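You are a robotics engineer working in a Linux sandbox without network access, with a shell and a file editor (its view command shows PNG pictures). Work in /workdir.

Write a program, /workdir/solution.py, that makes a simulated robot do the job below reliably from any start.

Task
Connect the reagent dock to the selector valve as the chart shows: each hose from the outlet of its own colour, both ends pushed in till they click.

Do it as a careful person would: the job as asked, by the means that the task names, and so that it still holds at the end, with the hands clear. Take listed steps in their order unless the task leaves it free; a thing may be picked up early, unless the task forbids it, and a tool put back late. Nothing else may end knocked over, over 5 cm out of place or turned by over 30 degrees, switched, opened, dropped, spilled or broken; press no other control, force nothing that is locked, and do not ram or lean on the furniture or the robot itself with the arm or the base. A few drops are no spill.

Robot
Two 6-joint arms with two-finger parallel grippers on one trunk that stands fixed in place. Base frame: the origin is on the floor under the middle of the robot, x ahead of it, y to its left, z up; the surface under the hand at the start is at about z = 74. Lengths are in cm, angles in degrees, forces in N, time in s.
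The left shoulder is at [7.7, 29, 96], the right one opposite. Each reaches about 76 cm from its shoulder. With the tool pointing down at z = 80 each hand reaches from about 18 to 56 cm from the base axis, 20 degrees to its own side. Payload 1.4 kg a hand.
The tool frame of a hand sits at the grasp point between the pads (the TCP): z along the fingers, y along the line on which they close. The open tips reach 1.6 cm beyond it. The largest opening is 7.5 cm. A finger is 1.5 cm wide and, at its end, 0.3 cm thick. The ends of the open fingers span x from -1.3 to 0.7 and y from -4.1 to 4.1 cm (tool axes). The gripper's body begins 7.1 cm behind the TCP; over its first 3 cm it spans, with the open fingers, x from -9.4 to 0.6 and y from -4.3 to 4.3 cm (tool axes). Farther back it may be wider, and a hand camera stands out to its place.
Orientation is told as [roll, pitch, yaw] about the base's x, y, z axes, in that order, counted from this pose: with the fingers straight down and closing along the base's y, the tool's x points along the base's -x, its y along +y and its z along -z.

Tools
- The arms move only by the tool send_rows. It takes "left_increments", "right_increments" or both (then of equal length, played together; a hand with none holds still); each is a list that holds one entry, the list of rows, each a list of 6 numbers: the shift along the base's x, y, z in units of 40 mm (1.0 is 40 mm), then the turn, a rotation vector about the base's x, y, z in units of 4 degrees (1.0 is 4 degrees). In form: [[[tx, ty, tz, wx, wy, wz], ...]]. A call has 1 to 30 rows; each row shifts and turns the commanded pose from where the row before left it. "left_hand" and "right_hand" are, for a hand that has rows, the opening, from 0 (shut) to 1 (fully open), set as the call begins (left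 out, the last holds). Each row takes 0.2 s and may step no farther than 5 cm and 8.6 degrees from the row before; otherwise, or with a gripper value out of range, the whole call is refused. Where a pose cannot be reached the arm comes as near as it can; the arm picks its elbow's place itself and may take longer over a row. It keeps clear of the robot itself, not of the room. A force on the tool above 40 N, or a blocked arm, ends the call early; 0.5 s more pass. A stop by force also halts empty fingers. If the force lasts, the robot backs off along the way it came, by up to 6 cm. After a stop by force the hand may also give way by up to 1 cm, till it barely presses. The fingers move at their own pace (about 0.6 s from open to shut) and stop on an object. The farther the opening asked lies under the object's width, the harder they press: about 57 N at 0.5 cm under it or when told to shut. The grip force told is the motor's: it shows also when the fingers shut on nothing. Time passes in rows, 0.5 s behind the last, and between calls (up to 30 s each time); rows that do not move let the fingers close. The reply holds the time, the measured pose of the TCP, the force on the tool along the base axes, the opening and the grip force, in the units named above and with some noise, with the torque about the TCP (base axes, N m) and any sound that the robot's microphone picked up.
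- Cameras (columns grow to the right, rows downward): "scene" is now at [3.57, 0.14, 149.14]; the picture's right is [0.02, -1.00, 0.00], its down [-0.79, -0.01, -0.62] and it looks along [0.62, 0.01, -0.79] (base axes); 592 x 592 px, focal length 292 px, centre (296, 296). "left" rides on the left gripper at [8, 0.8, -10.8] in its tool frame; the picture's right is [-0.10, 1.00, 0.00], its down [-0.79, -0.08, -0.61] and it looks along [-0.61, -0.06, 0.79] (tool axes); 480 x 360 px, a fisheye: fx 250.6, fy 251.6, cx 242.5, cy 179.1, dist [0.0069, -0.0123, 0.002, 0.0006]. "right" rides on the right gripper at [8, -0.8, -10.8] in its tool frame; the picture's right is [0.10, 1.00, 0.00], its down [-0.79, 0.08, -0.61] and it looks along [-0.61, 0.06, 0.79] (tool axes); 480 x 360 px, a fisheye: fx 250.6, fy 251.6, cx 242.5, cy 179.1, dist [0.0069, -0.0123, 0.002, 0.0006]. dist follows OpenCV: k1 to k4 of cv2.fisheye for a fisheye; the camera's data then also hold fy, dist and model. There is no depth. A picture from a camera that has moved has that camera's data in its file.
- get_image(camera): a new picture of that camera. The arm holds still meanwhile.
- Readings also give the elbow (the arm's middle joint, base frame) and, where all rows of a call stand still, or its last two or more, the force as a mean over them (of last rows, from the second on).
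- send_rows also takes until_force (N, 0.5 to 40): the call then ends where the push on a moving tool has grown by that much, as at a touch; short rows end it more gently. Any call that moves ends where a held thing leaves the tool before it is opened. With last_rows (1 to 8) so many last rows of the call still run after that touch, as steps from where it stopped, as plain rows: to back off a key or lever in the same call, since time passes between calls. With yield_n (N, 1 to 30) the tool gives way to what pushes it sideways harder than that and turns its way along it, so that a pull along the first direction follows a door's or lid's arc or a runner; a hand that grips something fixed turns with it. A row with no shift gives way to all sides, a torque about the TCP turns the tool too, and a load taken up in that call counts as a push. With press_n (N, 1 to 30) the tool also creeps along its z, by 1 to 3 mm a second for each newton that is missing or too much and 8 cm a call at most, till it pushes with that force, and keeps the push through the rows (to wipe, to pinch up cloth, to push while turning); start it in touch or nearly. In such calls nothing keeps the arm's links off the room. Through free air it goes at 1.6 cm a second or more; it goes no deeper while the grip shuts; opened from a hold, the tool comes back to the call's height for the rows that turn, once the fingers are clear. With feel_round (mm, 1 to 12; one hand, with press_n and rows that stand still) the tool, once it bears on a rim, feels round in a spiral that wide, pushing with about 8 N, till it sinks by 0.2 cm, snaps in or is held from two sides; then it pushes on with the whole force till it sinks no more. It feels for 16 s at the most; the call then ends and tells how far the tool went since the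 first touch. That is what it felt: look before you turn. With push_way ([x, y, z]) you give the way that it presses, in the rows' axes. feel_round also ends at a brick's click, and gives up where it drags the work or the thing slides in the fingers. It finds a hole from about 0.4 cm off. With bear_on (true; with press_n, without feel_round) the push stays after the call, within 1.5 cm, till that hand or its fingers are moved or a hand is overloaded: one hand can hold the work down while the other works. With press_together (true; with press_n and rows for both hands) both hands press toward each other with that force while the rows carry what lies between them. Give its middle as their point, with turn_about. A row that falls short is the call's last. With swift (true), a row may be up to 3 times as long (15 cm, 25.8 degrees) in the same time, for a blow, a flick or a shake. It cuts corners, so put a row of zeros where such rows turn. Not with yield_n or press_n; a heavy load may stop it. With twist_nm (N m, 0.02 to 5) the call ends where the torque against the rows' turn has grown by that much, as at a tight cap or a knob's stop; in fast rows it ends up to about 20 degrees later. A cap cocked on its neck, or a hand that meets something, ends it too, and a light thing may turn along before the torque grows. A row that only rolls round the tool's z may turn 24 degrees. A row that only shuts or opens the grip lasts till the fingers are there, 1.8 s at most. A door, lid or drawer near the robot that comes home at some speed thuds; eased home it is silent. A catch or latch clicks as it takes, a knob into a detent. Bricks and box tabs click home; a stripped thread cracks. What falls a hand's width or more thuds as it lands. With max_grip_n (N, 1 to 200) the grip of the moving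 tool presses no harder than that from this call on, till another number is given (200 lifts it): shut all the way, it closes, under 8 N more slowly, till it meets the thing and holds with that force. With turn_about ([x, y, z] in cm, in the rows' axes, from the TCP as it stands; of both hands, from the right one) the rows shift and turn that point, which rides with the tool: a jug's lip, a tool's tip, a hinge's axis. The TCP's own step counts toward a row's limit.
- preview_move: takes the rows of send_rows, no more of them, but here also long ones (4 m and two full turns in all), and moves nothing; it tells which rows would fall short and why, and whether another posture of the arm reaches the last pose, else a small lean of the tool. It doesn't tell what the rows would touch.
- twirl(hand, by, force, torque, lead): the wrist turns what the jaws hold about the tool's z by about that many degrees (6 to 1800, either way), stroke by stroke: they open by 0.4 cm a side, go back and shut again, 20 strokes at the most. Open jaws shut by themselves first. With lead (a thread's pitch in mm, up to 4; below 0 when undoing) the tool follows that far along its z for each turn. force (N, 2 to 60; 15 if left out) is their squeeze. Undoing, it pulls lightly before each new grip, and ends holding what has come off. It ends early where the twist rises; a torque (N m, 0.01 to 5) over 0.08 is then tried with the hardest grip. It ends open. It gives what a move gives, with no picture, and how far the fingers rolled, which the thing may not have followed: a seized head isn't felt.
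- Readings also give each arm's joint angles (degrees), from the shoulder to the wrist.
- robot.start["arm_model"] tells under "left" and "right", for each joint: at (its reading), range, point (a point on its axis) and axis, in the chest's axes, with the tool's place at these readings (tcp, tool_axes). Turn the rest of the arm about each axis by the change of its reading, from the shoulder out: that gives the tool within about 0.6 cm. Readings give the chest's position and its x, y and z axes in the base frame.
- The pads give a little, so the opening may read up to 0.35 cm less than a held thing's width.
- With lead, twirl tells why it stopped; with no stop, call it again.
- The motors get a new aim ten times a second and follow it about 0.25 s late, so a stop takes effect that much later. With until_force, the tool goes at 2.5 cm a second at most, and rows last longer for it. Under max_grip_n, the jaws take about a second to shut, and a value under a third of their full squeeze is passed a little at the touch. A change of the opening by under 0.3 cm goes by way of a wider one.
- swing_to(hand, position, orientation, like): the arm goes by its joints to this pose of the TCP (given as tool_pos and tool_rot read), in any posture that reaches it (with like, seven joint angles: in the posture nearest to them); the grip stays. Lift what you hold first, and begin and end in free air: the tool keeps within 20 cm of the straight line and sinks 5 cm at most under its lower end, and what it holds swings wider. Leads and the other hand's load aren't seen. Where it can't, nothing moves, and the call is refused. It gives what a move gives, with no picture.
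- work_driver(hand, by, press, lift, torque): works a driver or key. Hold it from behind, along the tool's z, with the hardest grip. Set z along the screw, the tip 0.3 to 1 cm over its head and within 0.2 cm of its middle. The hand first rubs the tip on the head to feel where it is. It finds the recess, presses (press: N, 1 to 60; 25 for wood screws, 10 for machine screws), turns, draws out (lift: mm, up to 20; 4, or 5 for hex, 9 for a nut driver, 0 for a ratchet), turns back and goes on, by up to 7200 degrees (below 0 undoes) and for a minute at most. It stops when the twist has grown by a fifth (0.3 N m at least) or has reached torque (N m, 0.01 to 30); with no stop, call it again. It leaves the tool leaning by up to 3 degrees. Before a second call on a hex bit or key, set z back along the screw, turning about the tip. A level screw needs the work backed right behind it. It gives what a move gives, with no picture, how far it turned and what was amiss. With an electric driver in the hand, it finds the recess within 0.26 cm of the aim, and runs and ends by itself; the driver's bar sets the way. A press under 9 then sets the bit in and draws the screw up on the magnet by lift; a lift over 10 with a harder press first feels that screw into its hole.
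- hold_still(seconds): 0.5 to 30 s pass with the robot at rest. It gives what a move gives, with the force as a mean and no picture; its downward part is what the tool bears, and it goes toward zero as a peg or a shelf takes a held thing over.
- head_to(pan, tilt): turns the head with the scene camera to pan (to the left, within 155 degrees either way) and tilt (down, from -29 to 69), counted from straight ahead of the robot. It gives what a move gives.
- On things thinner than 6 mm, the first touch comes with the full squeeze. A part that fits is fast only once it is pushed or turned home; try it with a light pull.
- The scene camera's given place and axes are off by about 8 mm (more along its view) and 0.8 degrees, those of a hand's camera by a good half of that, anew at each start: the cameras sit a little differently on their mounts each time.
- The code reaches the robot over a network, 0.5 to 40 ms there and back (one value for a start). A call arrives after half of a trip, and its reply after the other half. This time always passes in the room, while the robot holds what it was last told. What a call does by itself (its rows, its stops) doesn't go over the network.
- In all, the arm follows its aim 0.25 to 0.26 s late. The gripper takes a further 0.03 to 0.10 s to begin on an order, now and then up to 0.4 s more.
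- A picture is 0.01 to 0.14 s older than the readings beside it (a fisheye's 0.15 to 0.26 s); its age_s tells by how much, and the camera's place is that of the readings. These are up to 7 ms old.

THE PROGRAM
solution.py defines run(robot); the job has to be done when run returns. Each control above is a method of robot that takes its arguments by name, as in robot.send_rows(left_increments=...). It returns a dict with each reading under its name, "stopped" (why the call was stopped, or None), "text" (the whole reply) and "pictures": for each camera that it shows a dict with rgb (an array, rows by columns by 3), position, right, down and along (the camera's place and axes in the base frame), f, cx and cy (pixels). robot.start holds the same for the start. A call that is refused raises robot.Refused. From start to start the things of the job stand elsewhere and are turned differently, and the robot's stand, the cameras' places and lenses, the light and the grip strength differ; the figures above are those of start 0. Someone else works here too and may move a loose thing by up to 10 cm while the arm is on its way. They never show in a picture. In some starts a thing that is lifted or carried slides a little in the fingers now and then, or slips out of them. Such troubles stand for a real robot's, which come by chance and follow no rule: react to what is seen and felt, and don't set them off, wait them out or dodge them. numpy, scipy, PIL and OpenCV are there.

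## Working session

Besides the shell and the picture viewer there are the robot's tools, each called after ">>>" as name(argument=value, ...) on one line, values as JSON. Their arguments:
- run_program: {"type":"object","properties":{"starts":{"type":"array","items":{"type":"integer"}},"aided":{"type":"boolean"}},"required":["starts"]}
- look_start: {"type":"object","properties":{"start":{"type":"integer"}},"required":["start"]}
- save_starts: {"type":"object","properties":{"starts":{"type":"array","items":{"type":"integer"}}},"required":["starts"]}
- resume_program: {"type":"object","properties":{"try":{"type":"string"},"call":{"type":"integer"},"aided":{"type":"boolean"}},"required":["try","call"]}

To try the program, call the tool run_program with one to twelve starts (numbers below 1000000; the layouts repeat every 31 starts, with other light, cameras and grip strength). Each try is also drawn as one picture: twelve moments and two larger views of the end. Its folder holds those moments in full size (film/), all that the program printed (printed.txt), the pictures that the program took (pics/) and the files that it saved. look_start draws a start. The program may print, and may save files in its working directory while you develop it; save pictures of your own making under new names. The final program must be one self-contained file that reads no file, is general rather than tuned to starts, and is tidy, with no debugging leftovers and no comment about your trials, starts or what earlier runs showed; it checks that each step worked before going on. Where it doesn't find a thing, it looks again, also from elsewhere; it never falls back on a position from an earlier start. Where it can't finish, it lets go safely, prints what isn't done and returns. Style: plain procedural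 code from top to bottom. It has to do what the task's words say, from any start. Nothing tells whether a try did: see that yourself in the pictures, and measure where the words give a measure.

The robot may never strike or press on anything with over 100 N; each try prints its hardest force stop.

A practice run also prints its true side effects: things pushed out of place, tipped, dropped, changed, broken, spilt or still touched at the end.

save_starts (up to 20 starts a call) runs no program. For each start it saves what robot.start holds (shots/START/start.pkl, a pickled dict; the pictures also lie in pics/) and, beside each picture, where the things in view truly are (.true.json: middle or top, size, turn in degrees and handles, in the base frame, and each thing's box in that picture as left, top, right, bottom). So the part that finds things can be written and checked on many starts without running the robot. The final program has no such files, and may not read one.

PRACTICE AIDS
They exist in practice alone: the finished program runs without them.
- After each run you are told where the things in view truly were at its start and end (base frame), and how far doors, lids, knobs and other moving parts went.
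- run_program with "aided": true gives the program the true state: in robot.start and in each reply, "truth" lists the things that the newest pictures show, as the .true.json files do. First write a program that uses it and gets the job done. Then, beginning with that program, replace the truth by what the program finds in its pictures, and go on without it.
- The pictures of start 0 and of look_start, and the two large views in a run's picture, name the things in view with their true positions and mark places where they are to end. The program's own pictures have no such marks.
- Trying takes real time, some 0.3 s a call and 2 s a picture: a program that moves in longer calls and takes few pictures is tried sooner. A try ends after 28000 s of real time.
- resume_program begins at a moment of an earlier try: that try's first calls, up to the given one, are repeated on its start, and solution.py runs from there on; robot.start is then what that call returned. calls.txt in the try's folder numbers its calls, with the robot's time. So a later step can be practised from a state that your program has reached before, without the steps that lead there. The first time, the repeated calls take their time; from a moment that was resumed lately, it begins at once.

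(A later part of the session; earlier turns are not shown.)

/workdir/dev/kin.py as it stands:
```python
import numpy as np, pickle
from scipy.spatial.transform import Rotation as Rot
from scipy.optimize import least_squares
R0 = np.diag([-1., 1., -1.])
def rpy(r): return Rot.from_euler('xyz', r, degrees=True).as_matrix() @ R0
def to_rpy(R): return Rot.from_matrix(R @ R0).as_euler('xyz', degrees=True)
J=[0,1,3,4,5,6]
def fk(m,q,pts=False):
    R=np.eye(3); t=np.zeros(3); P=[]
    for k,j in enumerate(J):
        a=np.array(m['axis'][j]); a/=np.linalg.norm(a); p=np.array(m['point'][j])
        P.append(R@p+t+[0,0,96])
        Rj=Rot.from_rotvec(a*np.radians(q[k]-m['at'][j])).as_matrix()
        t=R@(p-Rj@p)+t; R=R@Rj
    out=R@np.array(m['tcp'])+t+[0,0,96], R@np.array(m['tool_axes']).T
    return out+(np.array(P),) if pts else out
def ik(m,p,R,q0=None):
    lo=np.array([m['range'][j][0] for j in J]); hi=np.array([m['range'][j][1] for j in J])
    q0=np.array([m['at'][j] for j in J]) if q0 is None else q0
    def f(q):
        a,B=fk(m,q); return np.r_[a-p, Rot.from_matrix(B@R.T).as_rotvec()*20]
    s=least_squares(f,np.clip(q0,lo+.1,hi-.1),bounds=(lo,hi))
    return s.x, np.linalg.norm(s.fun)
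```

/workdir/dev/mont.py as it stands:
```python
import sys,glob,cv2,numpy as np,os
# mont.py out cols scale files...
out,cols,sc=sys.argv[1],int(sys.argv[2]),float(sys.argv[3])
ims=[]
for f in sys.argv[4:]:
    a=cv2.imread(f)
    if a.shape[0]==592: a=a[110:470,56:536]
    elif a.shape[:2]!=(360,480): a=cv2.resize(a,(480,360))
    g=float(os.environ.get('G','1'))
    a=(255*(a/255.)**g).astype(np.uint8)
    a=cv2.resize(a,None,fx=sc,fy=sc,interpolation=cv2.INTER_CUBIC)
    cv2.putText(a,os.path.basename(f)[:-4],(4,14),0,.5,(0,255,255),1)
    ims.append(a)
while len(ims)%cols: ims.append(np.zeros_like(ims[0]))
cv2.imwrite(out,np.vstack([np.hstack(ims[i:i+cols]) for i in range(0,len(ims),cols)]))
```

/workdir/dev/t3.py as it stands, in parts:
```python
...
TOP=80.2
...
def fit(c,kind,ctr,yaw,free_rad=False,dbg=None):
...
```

```bash
cd /workdir; mkdir -p dev/parts; cat > dev/parts/10_arm.py <<'EOF'
import cv2
import numpy as np
from scipy.ndimage import map_coordinates
from scipy.optimize import least_squares, linear_sum_assignment
from scipy.spatial.transform import Rotation

# Lengths are in cm, angles in degrees, forces in N.
UP = np.array([0.0, 0.0, 1.0])
HANDS = ("left", "right")
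SIDE = {"left": 1.0, "right": -1.0}
JOINTS = [0, 1, 3, 4, 5, 6]                                   # the joints that move
STIFFNESS = np.array([80.0, 80.0, 80.0, 10.0, 10.0, 10.0])    # N m per radian
DEAD_BAND = np.array([0.45, 1.4, 0.9, 2.2, 1.3, 0.9])         # how far friction makes a joint trail

state = {}


class Trouble(Exception):
    """A step did not work and has to be tried anew."""


# ---------------------------------------------------------------- geometry

def unit(v):
    v = np.asarray(v, float)
    return v / (np.linalg.norm(v, axis=-1, keepdims=True) + 1e-12)


def turn(vector):
    return cv2.Rodrigues(np.radians(np.asarray(vector, float)))[0]


def turn_vector(matrix):
    return Rotation.from_matrix(matrix).as_rotvec(degrees=True)


def tool_axes(roll, pitch, yaw):
    return turn([0, 0, yaw]) @ turn([0, pitch, 0]) @ turn([roll, 0, 0]) @ np.diag([-1.0, 1.0, -1.0])


def level(heading):
    return np.array([np.cos(np.radians(heading)), np.sin(np.radians(heading)), 0.0])


def heading_of(v):
    return float(np.degrees(np.arctan2(v[1], v[0])))


def wrap(angle):
    return (angle + 180.0) % 360.0 - 180.0


# ---------------------------------------------------------------- the arms

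def build_arm(start, hand):
    model = start["arm_model"][hand]
    chest = np.array(start["chest position"], float)
    u, _, vt = np.linalg.svd(np.array(model["tool_axes"], float).T)
    arm = {key: np.array(model[key], float)[JOINTS] for key in ("at", "range", "point", "axis")}
    arm.update(point=arm["point"] + chest, axis=unit(arm["axis"]), tcp=np.array(model["tcp"]) + chest,
               axes=u @ vt, aim=arm["at"].copy(), band=np.array([DEAD_BAND, DEAD_BAND]))
    return arm


def forward(hand, q):
    """The tool's place, its axes and the Jacobian (cm and radians, per radian) at these joint angles."""
    arm = state[hand]
    axes, shift, points, pivots = np.eye(3), np.zeros(3), [], []
    for point, axis, angle in zip(arm["point"], arm["axis"], q - arm["at"]):
        points.append(axes @ point + shift)
        pivots.append(axes @ axis)
        step = turn(axis * angle)
        shift, axes = axes @ (point - step @ point) + shift, axes @ step
    place = axes @ arm["tcp"] + shift
    pivots = np.array(pivots)
    return place, axes @ arm["axes"], np.vstack([np.cross(pivots, place - np.array(points)).T, pivots.T])


def inverse(hand, place, axes, seed=None, margin=0.0):
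    """Joint angles for a tool pose, and by how much they miss it."""
    arm = state[hand]
    low, high = arm["range"][:, 0] + margin, arm["range"][:, 1] - margin
    q = np.clip(arm["at"] if seed is None else seed, low, high)
    weight = np.array([1, 1, 1, 20, 20, 20.0])
    for _ in range(40):
        now, now_axes, jacobian = forward(hand, q)
        error = np.r_[place - now, np.radians(turn_vector(axes @ now_axes.T))] * weight
        if np.linalg.norm(error) < 1e-3:
            break
        jacobian = jacobian * weight[:, None]
        step = np.degrees(np.linalg.solve(jacobian.T @ jacobian + 0.5 * np.eye(6), jacobian.T @ error))
        moved = np.clip(q + step * min(1.0, 25.0 / np.abs(step).max()), low, high)
        if np.abs(moved - q).max() < 1e-3:
            break
        q = moved
    return q, float(np.linalg.norm(error))


def tool_pose(hand):
    return np.array(state["reading"][hand + "_tool_pos"], float), tool_axes(*state["reading"][hand + "_tool_rot"])


def joints(hand):
    return np.array(state["reading"][hand + "_joint angles"], float)[JOINTS]


def gap(hand):
    return state["reading"][hand + "_finger_gap"]


def take_reply(reply):
    state["reading"] = reply
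    if "click" in reply["text"].lower():
        state["clicks"] += 1
    return reply


def rows_through(hand, aims):
    """Rows that lead the commanded pose through these joint angles."""
    rows = []
    place, axes, _ = forward(hand, state[hand]["aim"])
    for q in aims:
        next_place, next_axes, _ = forward(hand, q)
        shift, spin = next_place - place, turn_vector(next_axes @ axes.T)
        count = int(np.ceil(max(np.linalg.norm(shift) / 4.9, np.linalg.norm(spin) / 8.5, 1e-6)))
        rows += [[float(v) for v in np.r_[shift, spin] / 4.0 / count]] * count
        place, axes = next_place, next_axes
    return rows


def play(paths, rest=0, **options):
    """Leads one hand or both through lists of joint aims, then rests for so many rows."""
    rows = {hand: rows_through(hand, aims) for hand, aims in paths.items()}
    count = max(len(r) for r in rows.values()) + rest
    for first in range(0, count, 30):
        chunk = {hand + "_increments": [(r + [[0.0] * 6] * (count - len(r)))[first:first + 30]]
                 for hand, r in rows.items()}
        reply = take_reply(state["robot"].send_rows(**chunk, **options))
        if reply["stopped"]:
            for hand in paths:
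                state[hand]["aim"] = joints(hand)
            raise Trouble("the arm was stopped: " + reply["stopped"])
    for hand, aims in paths.items():
        if len(aims):
            state[hand]["aim"] = np.array(aims[-1])


def line_to(hand, place, axes, seed, step=4.0):
    """Joint angles along a straight line from the pose at the seed angles."""
    start, start_axes, _ = forward(hand, seed)
    spin = turn_vector(axes @ start_axes.T)
    count = int(np.ceil(max(np.linalg.norm(place - start) / step, np.linalg.norm(spin) / 8.0, 1e-6)))
    path = []
    for part in np.arange(1, count + 1) / count:
        seed, _ = inverse(hand, start + part * (place - start), turn(spin * part) @ start_axes, seed, 1.0)
        path.append(seed)
    return path


def with_lead(hand, start, path):
    """Adds to each joint angle the lead that friction will take off it."""
    arm = state[hand]
    aims = []
    for before, q in zip([start] + path[:-1], path):
        way = np.clip((q - before) / 0.12, -1.0, 1.0)
        aim = q + way * np.where(way > 0, arm["band"][0], arm["band"][1])
        aims.append(np.clip(aim, arm["range"][:, 0] + 0.3, arm["range"][:, 1] - 0.3))
    return aims


def go(hand, place, axes, step=4.0, rest=2, **options):
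    """Moves the tool along a straight line; the end's miss teaches the joints' friction."""
    arm = state[hand]
    start, _ = inverse(hand, *tool_pose(hand), joints(hand))
    path = line_to(hand, place, axes, start, step)
    play({hand: with_lead(hand, start, path)}, rest, **options)
    if rest >= 2:
        now, _ = inverse(hand, *tool_pose(hand), joints(hand))
        last = path[-1] - ([start] + path)[-2]
        for j in np.nonzero(np.abs(last) > 0.12)[0]:
            way = 0 if last[j] > 0 else 1
            short = (path[-1][j] - now[j]) * np.sign(last[j])
            arm["band"][way, j] = np.clip(arm["band"][way, j] + 0.7 * short, 0.2 * DEAD_BAND[j], 2.0 * DEAD_BAND[j])
EOF
cat > dev/parts/dbg.py <<'EOF'

import pickle as _pk, time as _tm
LOG = []
_T0 = _tm.time()
def dbg(*a):
    with open('dbg.txt', 'a') as f:
        with np.printoptions(precision=2, suppress=True, linewidth=250):
            print('%5.0f %6.1f' % (_tm.time()-_T0, state.get('reading', {}).get('t', 0)), *[round(x,2) if isinstance(x,float) else x for x in a], file=f)
class Spy:
    def __init__(s, robot): s.r = robot; s.start = robot.start; s.Refused = robot.Refused; LOG.append(('start', {}, robot.start)); s.truth = robot.start.get('truth', [])
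    def __getattr__(s, name):
        def call(**kw):
            r = getattr(s.r, name)(**kw)
            LOG.append((name, kw, r)); s.truth = r.get('truth', [])
            return r
        return call
def truth(name, near):
    ts = sorted([t for t in state['robot'].truth if t['name']==name], key=lambda t: np.linalg.norm(np.array(t['centre'])-near))
    return (ts[0]['centre'], ts[0]['yaw'], ts[0]['tilt']) if ts else None
def dump(): _pk.dump(LOG, open('log.pkl', 'wb'))
EOF
cat dev/parts/10_arm.py dev/parts/dbg.py > solution.py; cat >> solution.py <<'EOF'
def run(robot):
    robot = Spy(robot)
    state.update(robot=robot, reading=robot.start, clicks=0)
    for h in HANDS: state[h] = build_arm(robot.start, h)
    rng = np.random.default_rng(0)
    T = [t for t in robot.start['truth'] if t['name']=='reagent dock'][0]
    c = np.array(T['centre']); 
    def mv(h, p, R, pic=False, **kw):
        p = np.array(p, float)
        for i in range(2):
            go(h, p, R, rest=2+(pic and i==1), **kw)
            a, B = tool_pose(h)
            dbg(h, i, p, 'err', a-p, turn_vector(B@R.T), state[h]['band'].ravel())
        if pic: robot.get_image(camera=h)
    mv('right', [30, -35, 100], tool_axes(0,0,0))
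    mv('left', [30, 45, 100], tool_axes(0,0,0))
    robot.get_image(camera='scene')
    for h, y in (('left', c[1]), ('right', c[1]-30)):
        mv(h, [c[0]-12, y, 92], tool_axes(0,-35,0), True, **{h+'_hand':0.18})
        for dy in (8, -8):
            for x, z, pitch in ((-10,90,-63), (-7,88,-63), (-5,88,-63), (-5,86,-63), (-5,88,-63), (-5,88,-50), (-5,85,-50)):
                mv(h, [c[0]+x, y+dy, z], tool_axes(0,pitch,0), True)
        mv(h, [30, 35*SIDE[h], 100], tool_axes(0,0,0))
    dump()
EOF
```

```text
(no output)
```

>>> run_program(starts=[0,5,3], aided=true)

```text
start 0: the program ran to its end; ended at 96 s after 99 calls; force stops 0; side effects: none; picture: runs/010_start0/film.png
truly, at the start (base frame, cm): blue hose middle [32.1, -3.8, 74.4]; blue coupling middle [29.7, 22.5, 74.7], turned -12.0 degrees; blue coupling middle [34.5, -30.3, 74.6], turned -11.0 degrees; green hose middle [45.4, -6.1, 74.3]; green coupling middle [42.5, 20.5, 74.7], turned 2.0 degrees; green coupling middle [48.5, -32.6, 74.6], turned -5.0 degrees; red hose middle [32.3, 6.8, 74.3]; red coupling middle [32.2, 33.8, 74.7], turned 10.0 degrees; red coupling middle [29.7, -20.0, 74.6], turned 1.0 degrees; purple hose middle [45.0, 3.2, 74.3]; purple coupling middle [45.2, 30.5, 74.7], turned 0.0 degrees; purple coupling middle [44.0, -23.9, 74.6], turned -2.0 degrees; orange hose middle [40.0, 11.6, 74.3]; orange coupling middle [39.5, 38.9, 74.7], turned 2.0 degrees; orange coupling middle [41.0, -15.6, 74.6], turned 2.0 degrees; reagent dock middle [59.0, 19.1, 77.3], turned -88.0 degrees
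truly, at the end (base frame, cm): blue hose middle [32.1, -3.8, 74.4]; blue coupling middle [29.7, 22.5, 74.7], turned -12.0 degrees; blue coupling middle [34.5, -30.3, 74.6], turned -11.0 degrees; green hose middle [45.4, -6.1, 74.3]; green coupling middle [42.5, 20.5, 74.7], turned 2.0 degrees; green coupling middle [48.5, -32.6, 74.6], turned -5.0 degrees; red hose middle [32.3, 6.8, 74.3]; red coupling middle [32.2, 33.8, 74.7], turned 10.0 degrees; red coupling middle [29.7, -20.0, 74.6], turned 1.0 degrees; purple hose middle [45.0, 3.2, 74.3]; purple coupling middle [45.2, 30.5, 74.7], turned 0.0 degrees; purple coupling middle [44.0, -23.9, 74.6], turned -2.0 degrees; orange hose middle [40.0, 11.6, 74.3]; orange coupling middle [39.5, 38.9, 74.7], turned 2.0 degrees; orange coupling middle [41.0, -15.6, 74.6], turned 2.0 degrees; head block middle [35.0, 57.6, 74.7], turned -90.0 degrees

start 5: the program ran to its end; ended at 97 s after 99 calls; force stops 0; side effects: none; picture: runs/010_start5/film.png
truly, at the start (base frame, cm): blue hose middle [31.7, 2.0, 74.3]; blue coupling middle [32.0, 29.3, 74.7], turned 1.0 degrees; blue coupling middle [32.0, -25.3, 74.6], turned 0.0 degrees; green hose middle [39.9, -12.6, 74.3]; green coupling middle [38.3, 14.4, 74.7], turned 3.0 degrees; green coupling middle [43.2, -39.5, 74.6], turned 3.0 degrees; red hose middle [27.2, -8.5, 74.3]; red coupling middle [22.9, 18.5, 74.7], turned 10.0 degrees; red coupling middle [31.9, -35.3, 74.6], turned 9.0 degrees; purple hose middle [39.5, -3.0, 74.3]; purple coupling middle [40.7, 24.2, 74.7], turned 0.0 degrees; purple coupling middle [39.6, -30.0, 74.6], turned 11.0 degrees; orange hose middle [36.4, -2.9, 74.3]; orange coupling middle [37.0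, 24.4, 74.7], turned 0.0 degrees; orange coupling middle [36.3, -30.1, 74.6], turned -1.0 degrees; reagent dock middle [52.3, 14.9, 77.3], turned -93.0 degrees
truly, at the end (base frame, cm): blue hose middle [31.7, 2.0, 74.3]; blue coupling middle [32.0, 29.3, 74.7], turned 1.0 degrees; blue coupling middle [32.0, -25.3, 74.6], turned 0.0 degrees; green hose middle [39.9, -12.6, 74.3]; green coupling middle [38.3, 14.4, 74.7], turned 3.0 degrees; green coupling middle [43.2, -39.5, 74.6], turned 3.0 degrees; red hose middle [27.2, -8.5, 74.3]; red coupling middle [22.9, 18.5, 74.7], turned 10.0 degrees; red coupling middle [31.9, -35.3, 74.6], turned 9.0 degrees; purple hose middle [39.5, -3.0, 74.3]; purple coupling middle [40.7, 24.2, 74.7], turned 0.0 degrees; purple coupling middle [39.6, -30.0, 74.6], turned 11.0 degrees; orange hose middle [36.4, -2.9, 74.3]; orange coupling middle [37.0, 24.4, 74.7], turned 0.0 degrees; orange coupling middle [36.3, -30.1, 74.6], turned -1.0 degrees; head block middle [30.0, 52.6, 74.7], turned -90.0 degrees

start 3: the program ran to its end; ended at 98 s after 99 calls; force stops 0; side effects: none; picture: runs/010_start3/film.png
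truly, at the start (base frame, cm): blue hose middle [29.0, 11.2, 74.3]; blue coupling middle [28.7, 38.4, 74.7], turned 2.0 degrees; blue coupling middle [29.9, -16.0, 74.6], turned 2.0 degrees; green hose middle [41.1, -7.2, 74.3]; green coupling middle [38.5, 19.5, 74.7], turned 1.0 degrees; green coupling middle [44.0, -34.0, 74.6], turned -1.0 degrees; red hose middle [27.8, 3.0, 74.3]; red coupling middle [30.0, 30.2, 74.7], turned -3.0 degrees; red coupling middle [26.2, -24.2, 74.6], turned -3.0 degrees; purple hose middle [41.1, 3.6, 74.3]; purple coupling middle [41.3, 30.8, 74.7], turned -2.0 degrees; purple coupling middle [38.8, -23.5, 74.6], turned -7.0 degrees; orange hose middle [36.0, 12.0, 74.3]; orange coupling middle [36.6, 39.3, 74.7], turned 0.0 degrees; orange coupling middle [35.9, -15.2, 74.6], turned -1.0 degrees; reagent dock middle [52.6, 18.0, 77.3], turned -86.0 degrees
truly, at the end (base frame, cm): blue hose middle [29.0, 11.2, 74.3]; blue coupling middle [28.7, 38.4, 74.7], turned 2.0 degrees; blue coupling middle [29.9, -16.0, 74.6], turned 2.0 degrees; green hose middle [41.1, -7.2, 74.3]; green coupling middle [38.5, 19.5, 74.7], turned 1.0 degrees; green coupling middle [44.0, -34.0, 74.6], turned -1.0 degrees; red hose middle [27.8, 3.0, 74.3]; red coupling middle [30.0, 30.2, 74.7], turned -3.0 degrees; red coupling middle [26.2, -24.2, 74.6], turned -3.0 degrees; purple hose middle [41.1, 3.6, 74.3]; purple coupling middle [41.3, 30.8, 74.7], turned -2.0 degrees; purple coupling middle [38.8, -23.5, 74.6], turned -7.0 degrees; orange hose middle [36.0, 12.0, 74.3]; orange coupling middle [36.6, 39.3, 74.7], turned 0.0 degrees; orange coupling middle [35.9, -15.2, 74.6], turned -1.0 degrees; head block middle [30.0, 57.6, 74.7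], turned -90.0 degrees
```

```bash
cd /workdir; head -36 runs/010_start0/dbg.txt | cut -c1-200; cat > dev/t4.py <<'EOF'
import sys; sys.path.insert(0,'dev')
from t3 import *
for s in map(int,sys.argv[1:]):
    L=pickle.load(open(f'runs/010_start{s}/log.pkl','rb'))
    T={t['name']:t for _,_,r in L for t in r.get('truth',[])}
    for name,kw,r in L:
        if 'left_tool_pos' in r: last=r
        tag=kw.get('camera')
        if tag in('left','right'):
            kind='dock' if tag=='left' else 'valve'; t=T['reagent dock' if tag=='left' else 'selector valve']
            yaw=t['yaw']+90; ctr=np.array(t['centre'])+(-3.95 if tag=='left' else -11.2)*np.array([np.cos(np.radians(yaw)),np.sin(np.radians(yaw)),0]); ctr[2]=TOP
            c=r['pictures'][tag]; x,n,e=fit(c,kind,ctr,yaw,last[tag+'_tool_rot'][1]>-40)
            p=np.array(last[tag+'_tool_pos']); o=c['position']; dp=Rot.from_rotvec(x[3:6],degrees=True).apply(p-o)+o+x[:3]-p
            print(tag[0],p.round(0),last[tag+'_tool_rot'][1],'dtcp',dp,'drot',x[3:6].round(1),x[6:],n,round(e,2))
EOF
python3 dev/t4.py 0 5
```

```text
    2    2.2 right 0 [ 30. -35. 100.] err [-0.68 -0.12 -0.06] [ 0.11  2.   -0.5 ] [0.45 1.13 0.9  1.15 1.13 0.9  0.16 1.4  0.98 2.2  1.3  0.97]
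    4    3.3 right 1 [ 30. -35. 100.] err [0.45 0.14 0.  ] [ 0.  -1.2  0.3] [0.21 1.13 0.9  1.15 1.13 0.9  0.16 1.29 0.98 1.5  1.15 0.97]
    6    5.8 left 0 [ 30.  45. 100.] err [-0.86  0.27 -0.13] [0.2 2.  0.1] [0.45 1.33 0.9  1.49 1.3  0.9  0.09 1.4  1.28 2.2  1.3  0.57]
    8    6.9 left 1 [ 30.  45. 100.] err [0.57 0.29 0.04] [ 0.4  -1.5  -0.09] [0.56 1.33 0.9  1.49 1.3  1.07 0.09 1.4  1.03 1.38 1.05 0.57]
   12    9.5 left 0 [47.  19.1 92. ] err [ 0.02 -0.04 -0.19] [ 0.25 -0.1  -0.13] [0.45 1.21 0.9  1.49 1.14 1.16 0.09 1.4  1.22 1.04 1.05 0.57]
   13   10.8 left 1 [47.  19.1 92. ] err [-0.19  0.06 -0.1 ] [-0.08  0.4   0.24] [0.45 1.21 0.9  1.28 1.14 0.97 0.09 1.34 1.34 1.04 1.01 0.57]
   18   12.5 left 0 [49.  27.1 90. ] err [-0.26 -0.13 -0.19] [-0.28  0.6  -0.03] [0.45 1.36 0.75 1.28 1.14 0.97 0.2  1.34 1.34 1.46 0.98 0.82]
   20   13.8 left 1 [49.  27.1 90. ] err [-0.01 -0.04 -0.04] [ 0.09 -0.1  -0.02] [0.45 1.31 0.75 1.28 1.14 0.97 0.27 1.34 1.44 1.24 0.98 0.78]
   22   15.0 left 0 [52.  27.1 88. ] err [-0.15 -0.08 -0.19] [-0.09  0.5  -0.28] [0.45 1.3  0.75 1.28 1.14 0.97 0.27 1.34 1.49 1.53 0.76 0.78]
   23   16.3 left 1 [52.  27.1 88. ] err [0.08 0.11 0.18] [ 0.14 -0.4   0.47] [0.45 1.3  0.75 1.28 0.77 0.97 0.27 1.34 1.49 1.34 0.76 0.78]
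   26   17.4 left 0 [54.  27.1 88. ] err [ 0.18 -0.09  0.28] [ 0.  -0.3  0. ] [0.45 1.38 0.75 1.12 0.77 0.97 0.37 1.34 1.21 1.34 0.85 0.8 ]
   27   18.8 left 1 [54.  27.1 88. ] err [ 0.17 -0.09  0.23] [-0.05 -0.2   0.01] [0.45 1.38 1.05 1.12 0.77 0.97 0.45 1.34 1.21 1.54 0.92 0.8 ]
   30   19.9 left 0 [54.  27.1 86. ] err [-0.26  0.09 -0.35] [-0.09  0.4   0.02] [0.45 1.28 0.69 1.12 0.77 0.97 0.45 1.34 1.21 1.35 0.92 0.8 ]
   31   21.2 left 1 [54.  27.1 86. ] err [-0.11 -0.16 -0.01] [ 0.   0.4 -0.1] [0.29 1.28 0.69 0.63 0.7  0.97 0.45 1.19 1.15 1.35 0.92 0.8 ]
   34   22.4 left 0 [54.  27.1 88. ] err [0.15 0.05 0.2 ] [-0.13 -0.4   0.03] [0.29 1.28 0.69 0.78 0.7  0.97 0.36 1.16 1.05 1.35 0.92 0.8 ]
   34   23.7 left 1 [54.  27.1 88. ] err [-0.02 -0.12 -0.06] [0.  0.1 0. ] [0.16 1.28 0.7  0.74 0.58 0.97 0.36 1.16 1.05 1.35 0.92 0.8 ]
   38   25.2 left 0 [54.  27.1 88. ] err [ 0.03 -0.18  0.11] [-0.38 -0.3  -0.06] [0.16 1.38 0.7  0.95 0.58 0.75 0.44 1.16 1.15 1.35 0.79 0.8 ]
   40   26.5 left 1 [54.  27.1 88. ] err [ 0.05 -0.08  0.04] [-0.06  0.1   0.02] [0.16 1.33 0.7  0.73 0.55 0.75 0.44 1.16 0.94 1.35 0.79 0.89]
   43   27.7 left 0 [54.  27.1 85. ] err [-0.01  0.03 -0.19] [ 0.   0.3 -0.1] [0.16 1.11 0.81 0.73 0.55 0.75 0.44 1.16 0.94 1.45 0.79 0.83]
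   44   29.0 left 1 [54.  27.1 85. ] err [ 0.1  -0.02  0.04] [-0.06 -0.1   0.02] [0.16 1.11 0.95 0.73 0.56 0.75 0.44 1.23 0.94 1.45 0.79 0.83]
   47   30.9 left 0 [49.  11.1 90. ] err [-0.06 -0.37 -0.28] [ 0.19  0.4  -0.54] [0.09 1.11 0.95 0.73 0.69 0.79 0.44 1.63 0.67 1.6  0.79 0.83]
   49   32.2 left 1 [49.  11.1 90. ] err [-0.04 -0.12  0.03] [-0.14 -0.1  -0.27] [0.09 1.11 0.86 0.73 0.81 0.79 0.51 1.58 0.67 1.44 0.79 0.83]
   52   33.4 left 0 [52.  11.1 88. ] err [-0.35  0.29 -0.34] [0.18 0.4  0.56] [0.09 1.22 0.86 0.73 0.81 0.79 0.53 1.58 1.24 1.4  1.13 1.09]
   53   34.7 left 1 [52.  11.1 88. ] err [-0.18 -0.02 -0.07] [ 0.23  0.1  -0.25] [0.09 1.34 0.86 0.73 0.81 0.79 0.53 1.58 1.5  1.4  1.11 0.94]
   56   35.8 left 0 [54.  11.1 88. ] err [ 0.15 -0.04  0.54] [-0.39 -1.   -0.01] [0.09 1.68 0.86 1.34 0.81 0.79 0.52 1.58 1.67 1.4  1.14 0.84]
   57   37.1 left 1 [54.  11.1 88. ] err [ 0.   -0.11  0.09] [-0.14 -0.2  -0.07] [0.09 1.72 0.86 1.48 0.81 0.75 0.52 1.58 1.7  1.4  1.14 0.84]
   60   38.2 left 0 [54.  11.1 86. ] err [-0.24  0.26 -0.5 ] [0.37 0.6  0.11] [0.09 1.55 0.5  1.48 0.81 0.75 0.52 1.58 1.7  1.36 1.14 0.84]
   61   39.6 left 1 [54.  11.1 86. ] err [ 0.15 -0.07  0.19] [-0.04 -0.3   0.11] [0.09 1.55 0.5  1.48 0.81 0.75 0.52 1.6  1.47 1.36 1.14 0.84]
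   65   40.7 left 0 [54.  11.1 88. ] err [ 0.06 -0.08 -0.01] [-0.27 -0.   -0.43] [0.09 1.55 0.5  1.63 0.81 0.75 0.52 1.64 1.46 1.36 0.71 0.84]
   66   42.0 left 1 [54.  11.1 88. ] err [-0.07 -0.1  -0.2 ] [-0.04  0.4  -0.39] [0.09 1.55 0.5  1.48 1.13 0.75 0.52 1.64 1.46 1.36 0.71 0.84]
   69   43.4 left 0 [54.  11.1 88. ] err [-0.03  0.27  0.03] [0.26 0.3  0.21] [0.09 1.64 0.5  1.08 1.13 0.82 0.36 1.64 1.4  1.36 0.75 0.84]
   71   44.7 left 1 [54.  11.1 88. ] err [ 0.02 -0.06  0.05] [ 0.06 -0.   -0.12] [0.09 1.62 0.5  1.08 1.13 0.82 0.36 1.64 1.4  1.46 0.75 0.84]
   75   45.8 left 0 [54.  11.1 85. ] err [-0.02  0.12 -0.48] [0.26 0.2  0.11] [0.09 1.22 0.37 1.08 1.13 0.82 0.36 1.64 1.4  1.11 0.75 0.84]
   76   47.1 left 1 [54.  11.1 85. ] err [ 0.04 -0.04 -0.14] [ 0.06  0.1  -0.12] [0.09 1.22 0.37 1.1  1.13 0.82 0.36 1.84 1.28 1.11 0.69 0.84]
   80   50.1 left 0 [ 30.  35. 100.] err [0.03 0.24 0.07] [0.6 0.2 0.1] [0.09 1.04 0.37 0.94 0.69 0.82 0.28 1.84 1.01 1.11 0.69 0.83]
   82   51.2 left 1 [ 30.  35. 100.] err [0.2  0.04 0.3 ] [ 0.2 -0.8 -0.1] [0.09 1.04 0.76 0.94 0.69 0.82 0.28 1.66 1.01 1.09 0.73 0.83]
l [47. 19. 92.] -34.6 dtcp [-0.22  0.58 -1.36] drot [ 1.8  2.4 -0.1] [ 0.1  -0.05] 200 0.07
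l [49. 27. 90.] -63.1 dtcp [ 0.38  0.17 -1.57] drot [ 0.7  3.7 -0.1] [-0.3  0. ] 200 0.08
l [52. 27. 88.] -63.4 dtcp [ 0.51  0.19 -1.72] drot [ 0.7  3.7 -0.3] [-0.18  0.  ] 181 0.1
l [54. 27. 88.] -63.2 dtcp [ 0.56  0.19 -1.54] drot [0.8 3.6 0. ] [-0.18  0.  ] 173 0.12
l [54. 27. 86.] -62.6 dtcp [ 0.56  0.46 -1.81] drot [ 0.6  3.8 -0.3] [-0.06  0.  ] 157 0.17
l [54. 27. 88.] -62.9 dtcp [ 0.59  0.4  -1.64] drot [0.7 3.7 0. ] [-0.2  0. ] 161 0.12
l [54. 27. 88.] -49.9 dtcp [ 0.28  0.14 -1.4 ] drot [ 0.5  3.7 -0.3] [-0.26  0.  ] 200 0.1
l [54. 27. 85.] -50.1 dtcp [ 0.28  0.25 -1.58] drot [ 0.6  3.9 -0.4] [-0.26  0.  ] 175 0.1
l [49. 11. 90.] -63.1 dtcp [ 0.64  0.49 -1.7 ] drot [ 3.   3.2 -0.4] [-0.32 -0.  ] 200 0.06
l [52. 11. 88.] -62.9 dtcp [ 0.8   0.58 -1.55] drot [2.8 3.3 0. ] [-0.27 -0.  ] 200 0.08
l [54. 11. 88.] -63.2 dtcp [ 0.81  0.58 -1.53] drot [ 2.8  3.  -0.1] [-0.15  0.  ] 182 0.1
l [54. 11. 86.] -63.3 dtcp [ 1.7   0.29 -2.2 ] drot [0.8 3.5 6.7] [-0.16 -0.  ] 72 0.45
l [54. 11. 88.] -62.6 dtcp [ 0.78  0.55 -1.72] drot [ 2.7  3.2 -0.2] [-0.17  0.  ] 182 0.08
l [54. 11. 88.] -50.0 dtcp [ 0.58  0.8  -1.39] drot [2.6 3.2 0. ] [-0.23  0.  ] 200 0.08
l [54. 11. 85.] -49.9 dtcp [ 0.51  0.79 -1.69] drot [2.6 3.4 0. ] [-0.19  0.  ] 186 0.09
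r [ 47. -11.  92.] -35.0 dtcp [ 1.16 -0.87 -0.52] drot [-2.8  3.1  2.8] [0.12 0.02] 200 0.06
r [49. -3. 90.] -63.1 dtcp [ 2.67  0.32 -0.91] drot [ -5.4   5.6 -14.2] [-0.74  0.  ] 103 0.31
r [52. -3. 88.] -63.1 dtcp [ 0.71 -1.83 -0.48] drot [ 3.4  3.9 -4.3] [ 0.18 -0.  ] 79 0.6
r [54. -3. 88.] -62.9 dtcp [ 3.24 -1.51 -0.94] drot [ -4.4   5.  -17.2] [-1.11 -0.  ] 94 0.21
r [54. -3. 86.] -63.0 dtcp [-0.56 -1.6  -0.67] drot [-0.8  2.  -7.7] [ 0.52 -0.  ] 64 0.36
r [54. -3. 88.] -62.7 dtcp [ 0.01 -1.04 -0.53] drot [ -2.2  -3.9 -10. ] [-1.2 -0. ] 84 0.25
r [54. -3. 88.] -50.1 dtcp [ 1.95 -0.97 -1.19] drot [ -4.6   4.6 -13.6] [-0.81  0.  ] 86 0.19
r [54. -3. 85.] -50.1 dtcp [ 2.88 -1.63 -1.25] drot [ -3.7   5.2 -16.2] [-0.97  0.  ] 95 0.18
r [ 49. -19.  90.] -63.0 dtcp [ 1.56 -1.03 -0.54] drot [-3.7  2.9  1.8] [0.25 0.  ] 200 0.07
r [ 52. -19.  88.] -63.2 dtcp [ 1.6  -0.73 -0.69] drot [-3.5  3.   2.3] [0.26 0.  ] 200 0.09
r [ 54. -19.  88.] -62.8 dtcp [ 1.63 -0.77 -0.63] drot [-3.5  3.   2.2] [0.28 0.  ] 183 0.09
r [ 54. -19.  86.] -62.4 dtcp [ 1.61 -0.74 -0.89] drot [-3.5  3.3  2.3] [0.22 0.  ] 182 0.13
r [ 54. -19.  88.] -62.9 dtcp [ 1.63 -0.79 -0.65] drot [-3.5  3.1  2.1] [0.29 0.  ] 182 0.1
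r [ 54. -19.  88.] -50.2 dtcp [ 1.4  -0.78 -0.65] drot [-2.9  3.   2.7] [0.37 0.  ] 200 0.1
r [ 54. -19.  85.] -49.9 dtcp [ 1.43 -0.85 -0.91] drot [-2.9  3.2  2.6] [0.25 0.  ] 194 0.11
l [41. 15. 92.] -35.2 dtcp [ 0.5  -0.45  0.01] drot [ 1.1  1.2 -1.7] [-0.05 -0.01] 200 0.07
l [42. 23. 90.] -63.0 dtcp [ 0.53 -0.41 -0.04] drot [ 1.6  1.7 -1.6] [-0.16  0.  ] 200 0.08
l [45. 23. 88.] -62.8 dtcp [ 0.63 -0.46 -0.13] drot [ 1.4  1.7 -1.6] [-0.07  0.  ] 196 0.09
l [47. 23. 88.] -62.9 dtcp [ 0.66 -0.53 -0.02] drot [ 1.4  1.7 -1.7] [-0.03  0.  ] 192 0.1
l [47. 23. 86.] -62.8 dtcp [ 0.69 -0.5  -0.16] drot [ 1.3  1.9 -1.9] [-0.09  0.  ] 163 0.09
l [47. 23. 88.] -62.7 dtcp [ 0.66 -0.48  0.  ] drot [ 1.4  1.6 -1.4] [-0.02  0.  ] 192 0.1
l [48. 23. 88.] -50.5 dtcp [ 0.66 -0.45  0.01] drot [ 1.   1.6 -1.7] [-0.04  0.  ] 200 0.09
l [47. 23. 85.] -50.4 dtcp [ 0.65 -0.48 -0.12] drot [ 1.   1.7 -1.8] [-0.07  0.  ] 198 0.13
l [42.  7. 90.] -62.9 dtcp [ 0.67 -0.56  0.03] drot [ 2.4  1.1 -1.6] [-0.1  0. ] 200 0.07
l [45.  7. 88.] -63.1 dtcp [ 0.77 -0.49 -0.16] drot [ 2.3  1.4 -1.4] [-0.05  0.  ] 198 0.07
l [47.  7. 88.] -62.8 dtcp [ 0.77 -0.53 -0.05] drot [ 2.2  1.3 -1.6] [-0.03  0.  ] 183 0.09
l [47.  7. 86.] -62.8 dtcp [ 0.72 -0.57 -0.19] drot [ 2.2  1.3 -1.6] [0.04 0.  ] 178 0.11
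l [47.  7. 88.] -62.8 dtcp [ 0.74 -0.6  -0.1 ] drot [ 2.2  1.4 -1.6] [-0.03  0.  ] 183 0.08
l [47.  7. 88.] -50.3 dtcp [ 0.76 -0.55  0.  ] drot [ 1.9  1.4 -1.7] [-0.05  0.  ] 193 0.07
l [47.  7. 85.] -50.1 dtcp [ 0.73 -0.54 -0.2 ] drot [ 1.9  1.5 -1.9] [-0.02  0.  ] 183 0.1
r [ 40. -15.  92.] -34.4 dtcp [ 0.27 -0.29 -0.18] drot [-3.   3.  -2.9] [0.22 0.02] 200 0.05
r [42. -7. 90.] -63.0 dtcp [ 0.72 -0.32 -0.76] drot [-2.2  1.6 -2.9] [0.33 0.  ] 200 0.06
r [45. -7. 88.] -62.9 dtcp [ 0.62 -0.1  -0.86] drot [-2.1  2.1 -2.8] [0.29 0.  ] 200 0.08
r [47. -7. 88.] -63.5 dtcp [ 0.74 -0.17 -0.91] drot [-1.9  2.2 -3.1] [0.34 0.  ] 200 0.07
r [47. -7. 86.] -62.9 dtcp [ 0.55 -0.06 -1.13] drot [-2.1  2.1 -2.8] [ 0.3 -0. ] 195 0.11
r [47. -7. 88.] -63.1 dtcp [ 0.73 -0.13 -0.9 ] drot [-2.   2.3 -3. ] [0.32 0.  ] 200 0.07
r [47. -7. 88.] -50.1 dtcp [ 0.43 -0.06 -0.73] drot [-2.6  2.2 -2.9] [0.42 0.  ] 200 0.08
r [47. -7. 85.] -50.1 dtcp [ 0.41 -0.03 -0.85] drot [-2.6  2.2 -2.8] [0.3 0. ] 200 0.07
r [ 42. -23.  90.] -62.8 dtcp [ 0.43 -0.01 -1.17] drot [-0.2  3.8 -2.9] [0.28 0.  ] 200 0.07
r [ 45. -23.  88.] -63.0 dtcp [ 0.51 -0.15 -1.33] drot [-0.1  3.9 -3.1] [0.31 0.  ] 200 0.08
r [ 47. -23.  88.] -63.1 dtcp [ 0.65 -0.02 -1.17] drot [ 0.1  3.9 -3. ] [0.33 0.  ] 191 0.09
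r [ 47. -23.  86.] -62.7 dtcp [ 0.44  0.02 -1.42] drot [ 0.   3.8 -3.2] [ 0.31 -0.  ] 185 0.12
r [ 47. -23.  88.] -63.0 dtcp [ 0.6   0.01 -1.28] drot [ 0.1  3.9 -3. ] [0.34 0.  ] 191 0.08
r [ 47. -23.  88.] -49.7 dtcp [ 0.26  0.13 -1.04] drot [-0.8  4.  -3. ] [0.43 0.  ] 200 0.08
r [ 48. -23.  85.] -50.7 dtcp [ 0.35  0.13 -0.94] drot [-0.7  3.8 -3. ] [0.36 0.  ] 200 0.1
```

```bash
cd /workdir; cat dev/parts/10_arm.py dev/parts/dbg.py > solution.py; cat >> solution.py <<'EOF'
def push_aim(hand, q, force, at):
    place, axes, jac = forward(hand, q)
    wrench = np.r_[force, np.cross(axes @ at, force)]
    return np.degrees(jac.T @ wrench / 100 / STIFFNESS)
def run(robot):
    robot = Spy(robot)
    state.update(robot=robot, reading=robot.start, clicks=0)
    for h in HANDS: state[h] = build_arm(robot.start, h)
    h='left'
    a=27
    R = tool_axes(0,a,78-180)
    G = np.array([0.1,0,0.9])
    c = np.array([29.2,22.5,74.7]) - 1.5*level(78)
    p = c - R@G
    go(h, p+[0,0,5], R, left_hand=0.45)
    go(h, p+[0,0,2], R)
    go(h, p-[0,0,0.3], R, step=1)
    dbg(tool_pose(h)[0]-p)
    play({h:[]}, 4, left_hand=0)
    robot.get_image(camera='left')
    go(h, p+[0,0,10], R, rest=0)
    R = tool_axes(0,a-90,2)
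    p = np.array([53.2, 29.6, 85.5])
    go(h, p+[-5,0,4], R)
    go(h, p, R, rest=3)
    robot.get_image(camera='left'); dbg(tool_pose(h)[0], truth('blue coupling', p))
    dump()
EOF
```

```text
(no output)
```

>>> run_program(starts=[0], aided=true)

```text
start 0: the program ran to its end; ended at 15 s after 9 calls; force stops 0; side effects: line blue hose a is still touched; picture: runs/011_start0/film.png
truly, at the start (base frame, cm): blue hose middle [32.1, -3.8, 74.4]; blue coupling middle [29.7, 22.5, 74.7], turned -12.0 degrees; blue coupling middle [34.5, -30.3, 74.6], turned -11.0 degrees; green hose middle [45.4, -6.1, 74.3]; green coupling middle [42.5, 20.5, 74.7], turned 2.0 degrees; green coupling middle [48.5, -32.6, 74.6], turned -5.0 degrees; red hose middle [32.3, 6.8, 74.3]; red coupling middle [32.2, 33.8, 74.7], turned 10.0 degrees; red coupling middle [29.7, -20.0, 74.6], turned 1.0 degrees; purple hose middle [45.0, 3.2, 74.3]; purple coupling middle [45.2, 30.5, 74.7], turned 0.0 degrees; purple coupling middle [44.0, -23.9, 74.6], turned -2.0 degrees; orange hose middle [40.0, 11.6, 74.3]; orange coupling middle [39.5, 38.9, 74.7], turned 2.0 degrees; orange coupling middle [41.0, -15.6, 74.6], turned 2.0 degrees; reagent dock middle [59.0, 19.1, 77.3], turned -88.0 degrees
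truly, at the end (base frame, cm): blue hose middle [47.6, 10.6, 80.4]; blue coupling middle [54.4, 29.4, 83.3], turned 160.0 degrees; blue coupling middle [36.6, -12.7, 74.6], turned 163.0 degrees; green hose middle [45.4, -6.1, 74.3]; green coupling middle [42.5, 20.5, 74.7], turned 2.0 degrees; green coupling middle [48.5, -32.6, 74.6], turned -5.0 degrees; red hose middle [32.3, 6.8, 74.3]; red coupling middle [32.2, 33.8, 74.7], turned 11.0 degrees; red coupling middle [29.7, -20.0, 74.6], turned 1.0 degrees; purple hose middle [45.0, 3.2, 74.3]; purple coupling middle [45.2, 30.5, 74.7], turned 0.0 degrees; purple coupling middle [44.0, -23.9, 74.6], turned -2.0 degrees; orange hose middle [40.0, 11.6, 74.3]; orange coupling middle [39.5, 38.9, 74.7], turned 3.0 degrees; orange coupling middle [41.0, -15.6, 74.6], turned 2.0 degrees; reagent dock middle [59.0, 19.1, 77.3], turned -88.0 degrees
```

```bash
cd /workdir; d=$(ls -d runs/* | tail -1); cat $d/dbg.txt $d/calls.txt;  G=0.7 python3 dev/mont.py v/a.png 2 1.5 $(ls $d/pics/*.png | tail -n 2)
```

```text
    3    6.4 [-0.29  0.22  0.01]
   23   14.9 [53.1  29.45 85.37] ([54.4, 29.4, 83.3], 160.0, 2)
1 3.8 s send_rows
2 4.9 s send_rows
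3 6.4 s send_rows
4 7.9 s send_rows
5 7.9 s get_image
6 9.1 s send_rows
7 13.4 s send_rows
8 14.9 s send_rows
9 14.9 s get_image
```

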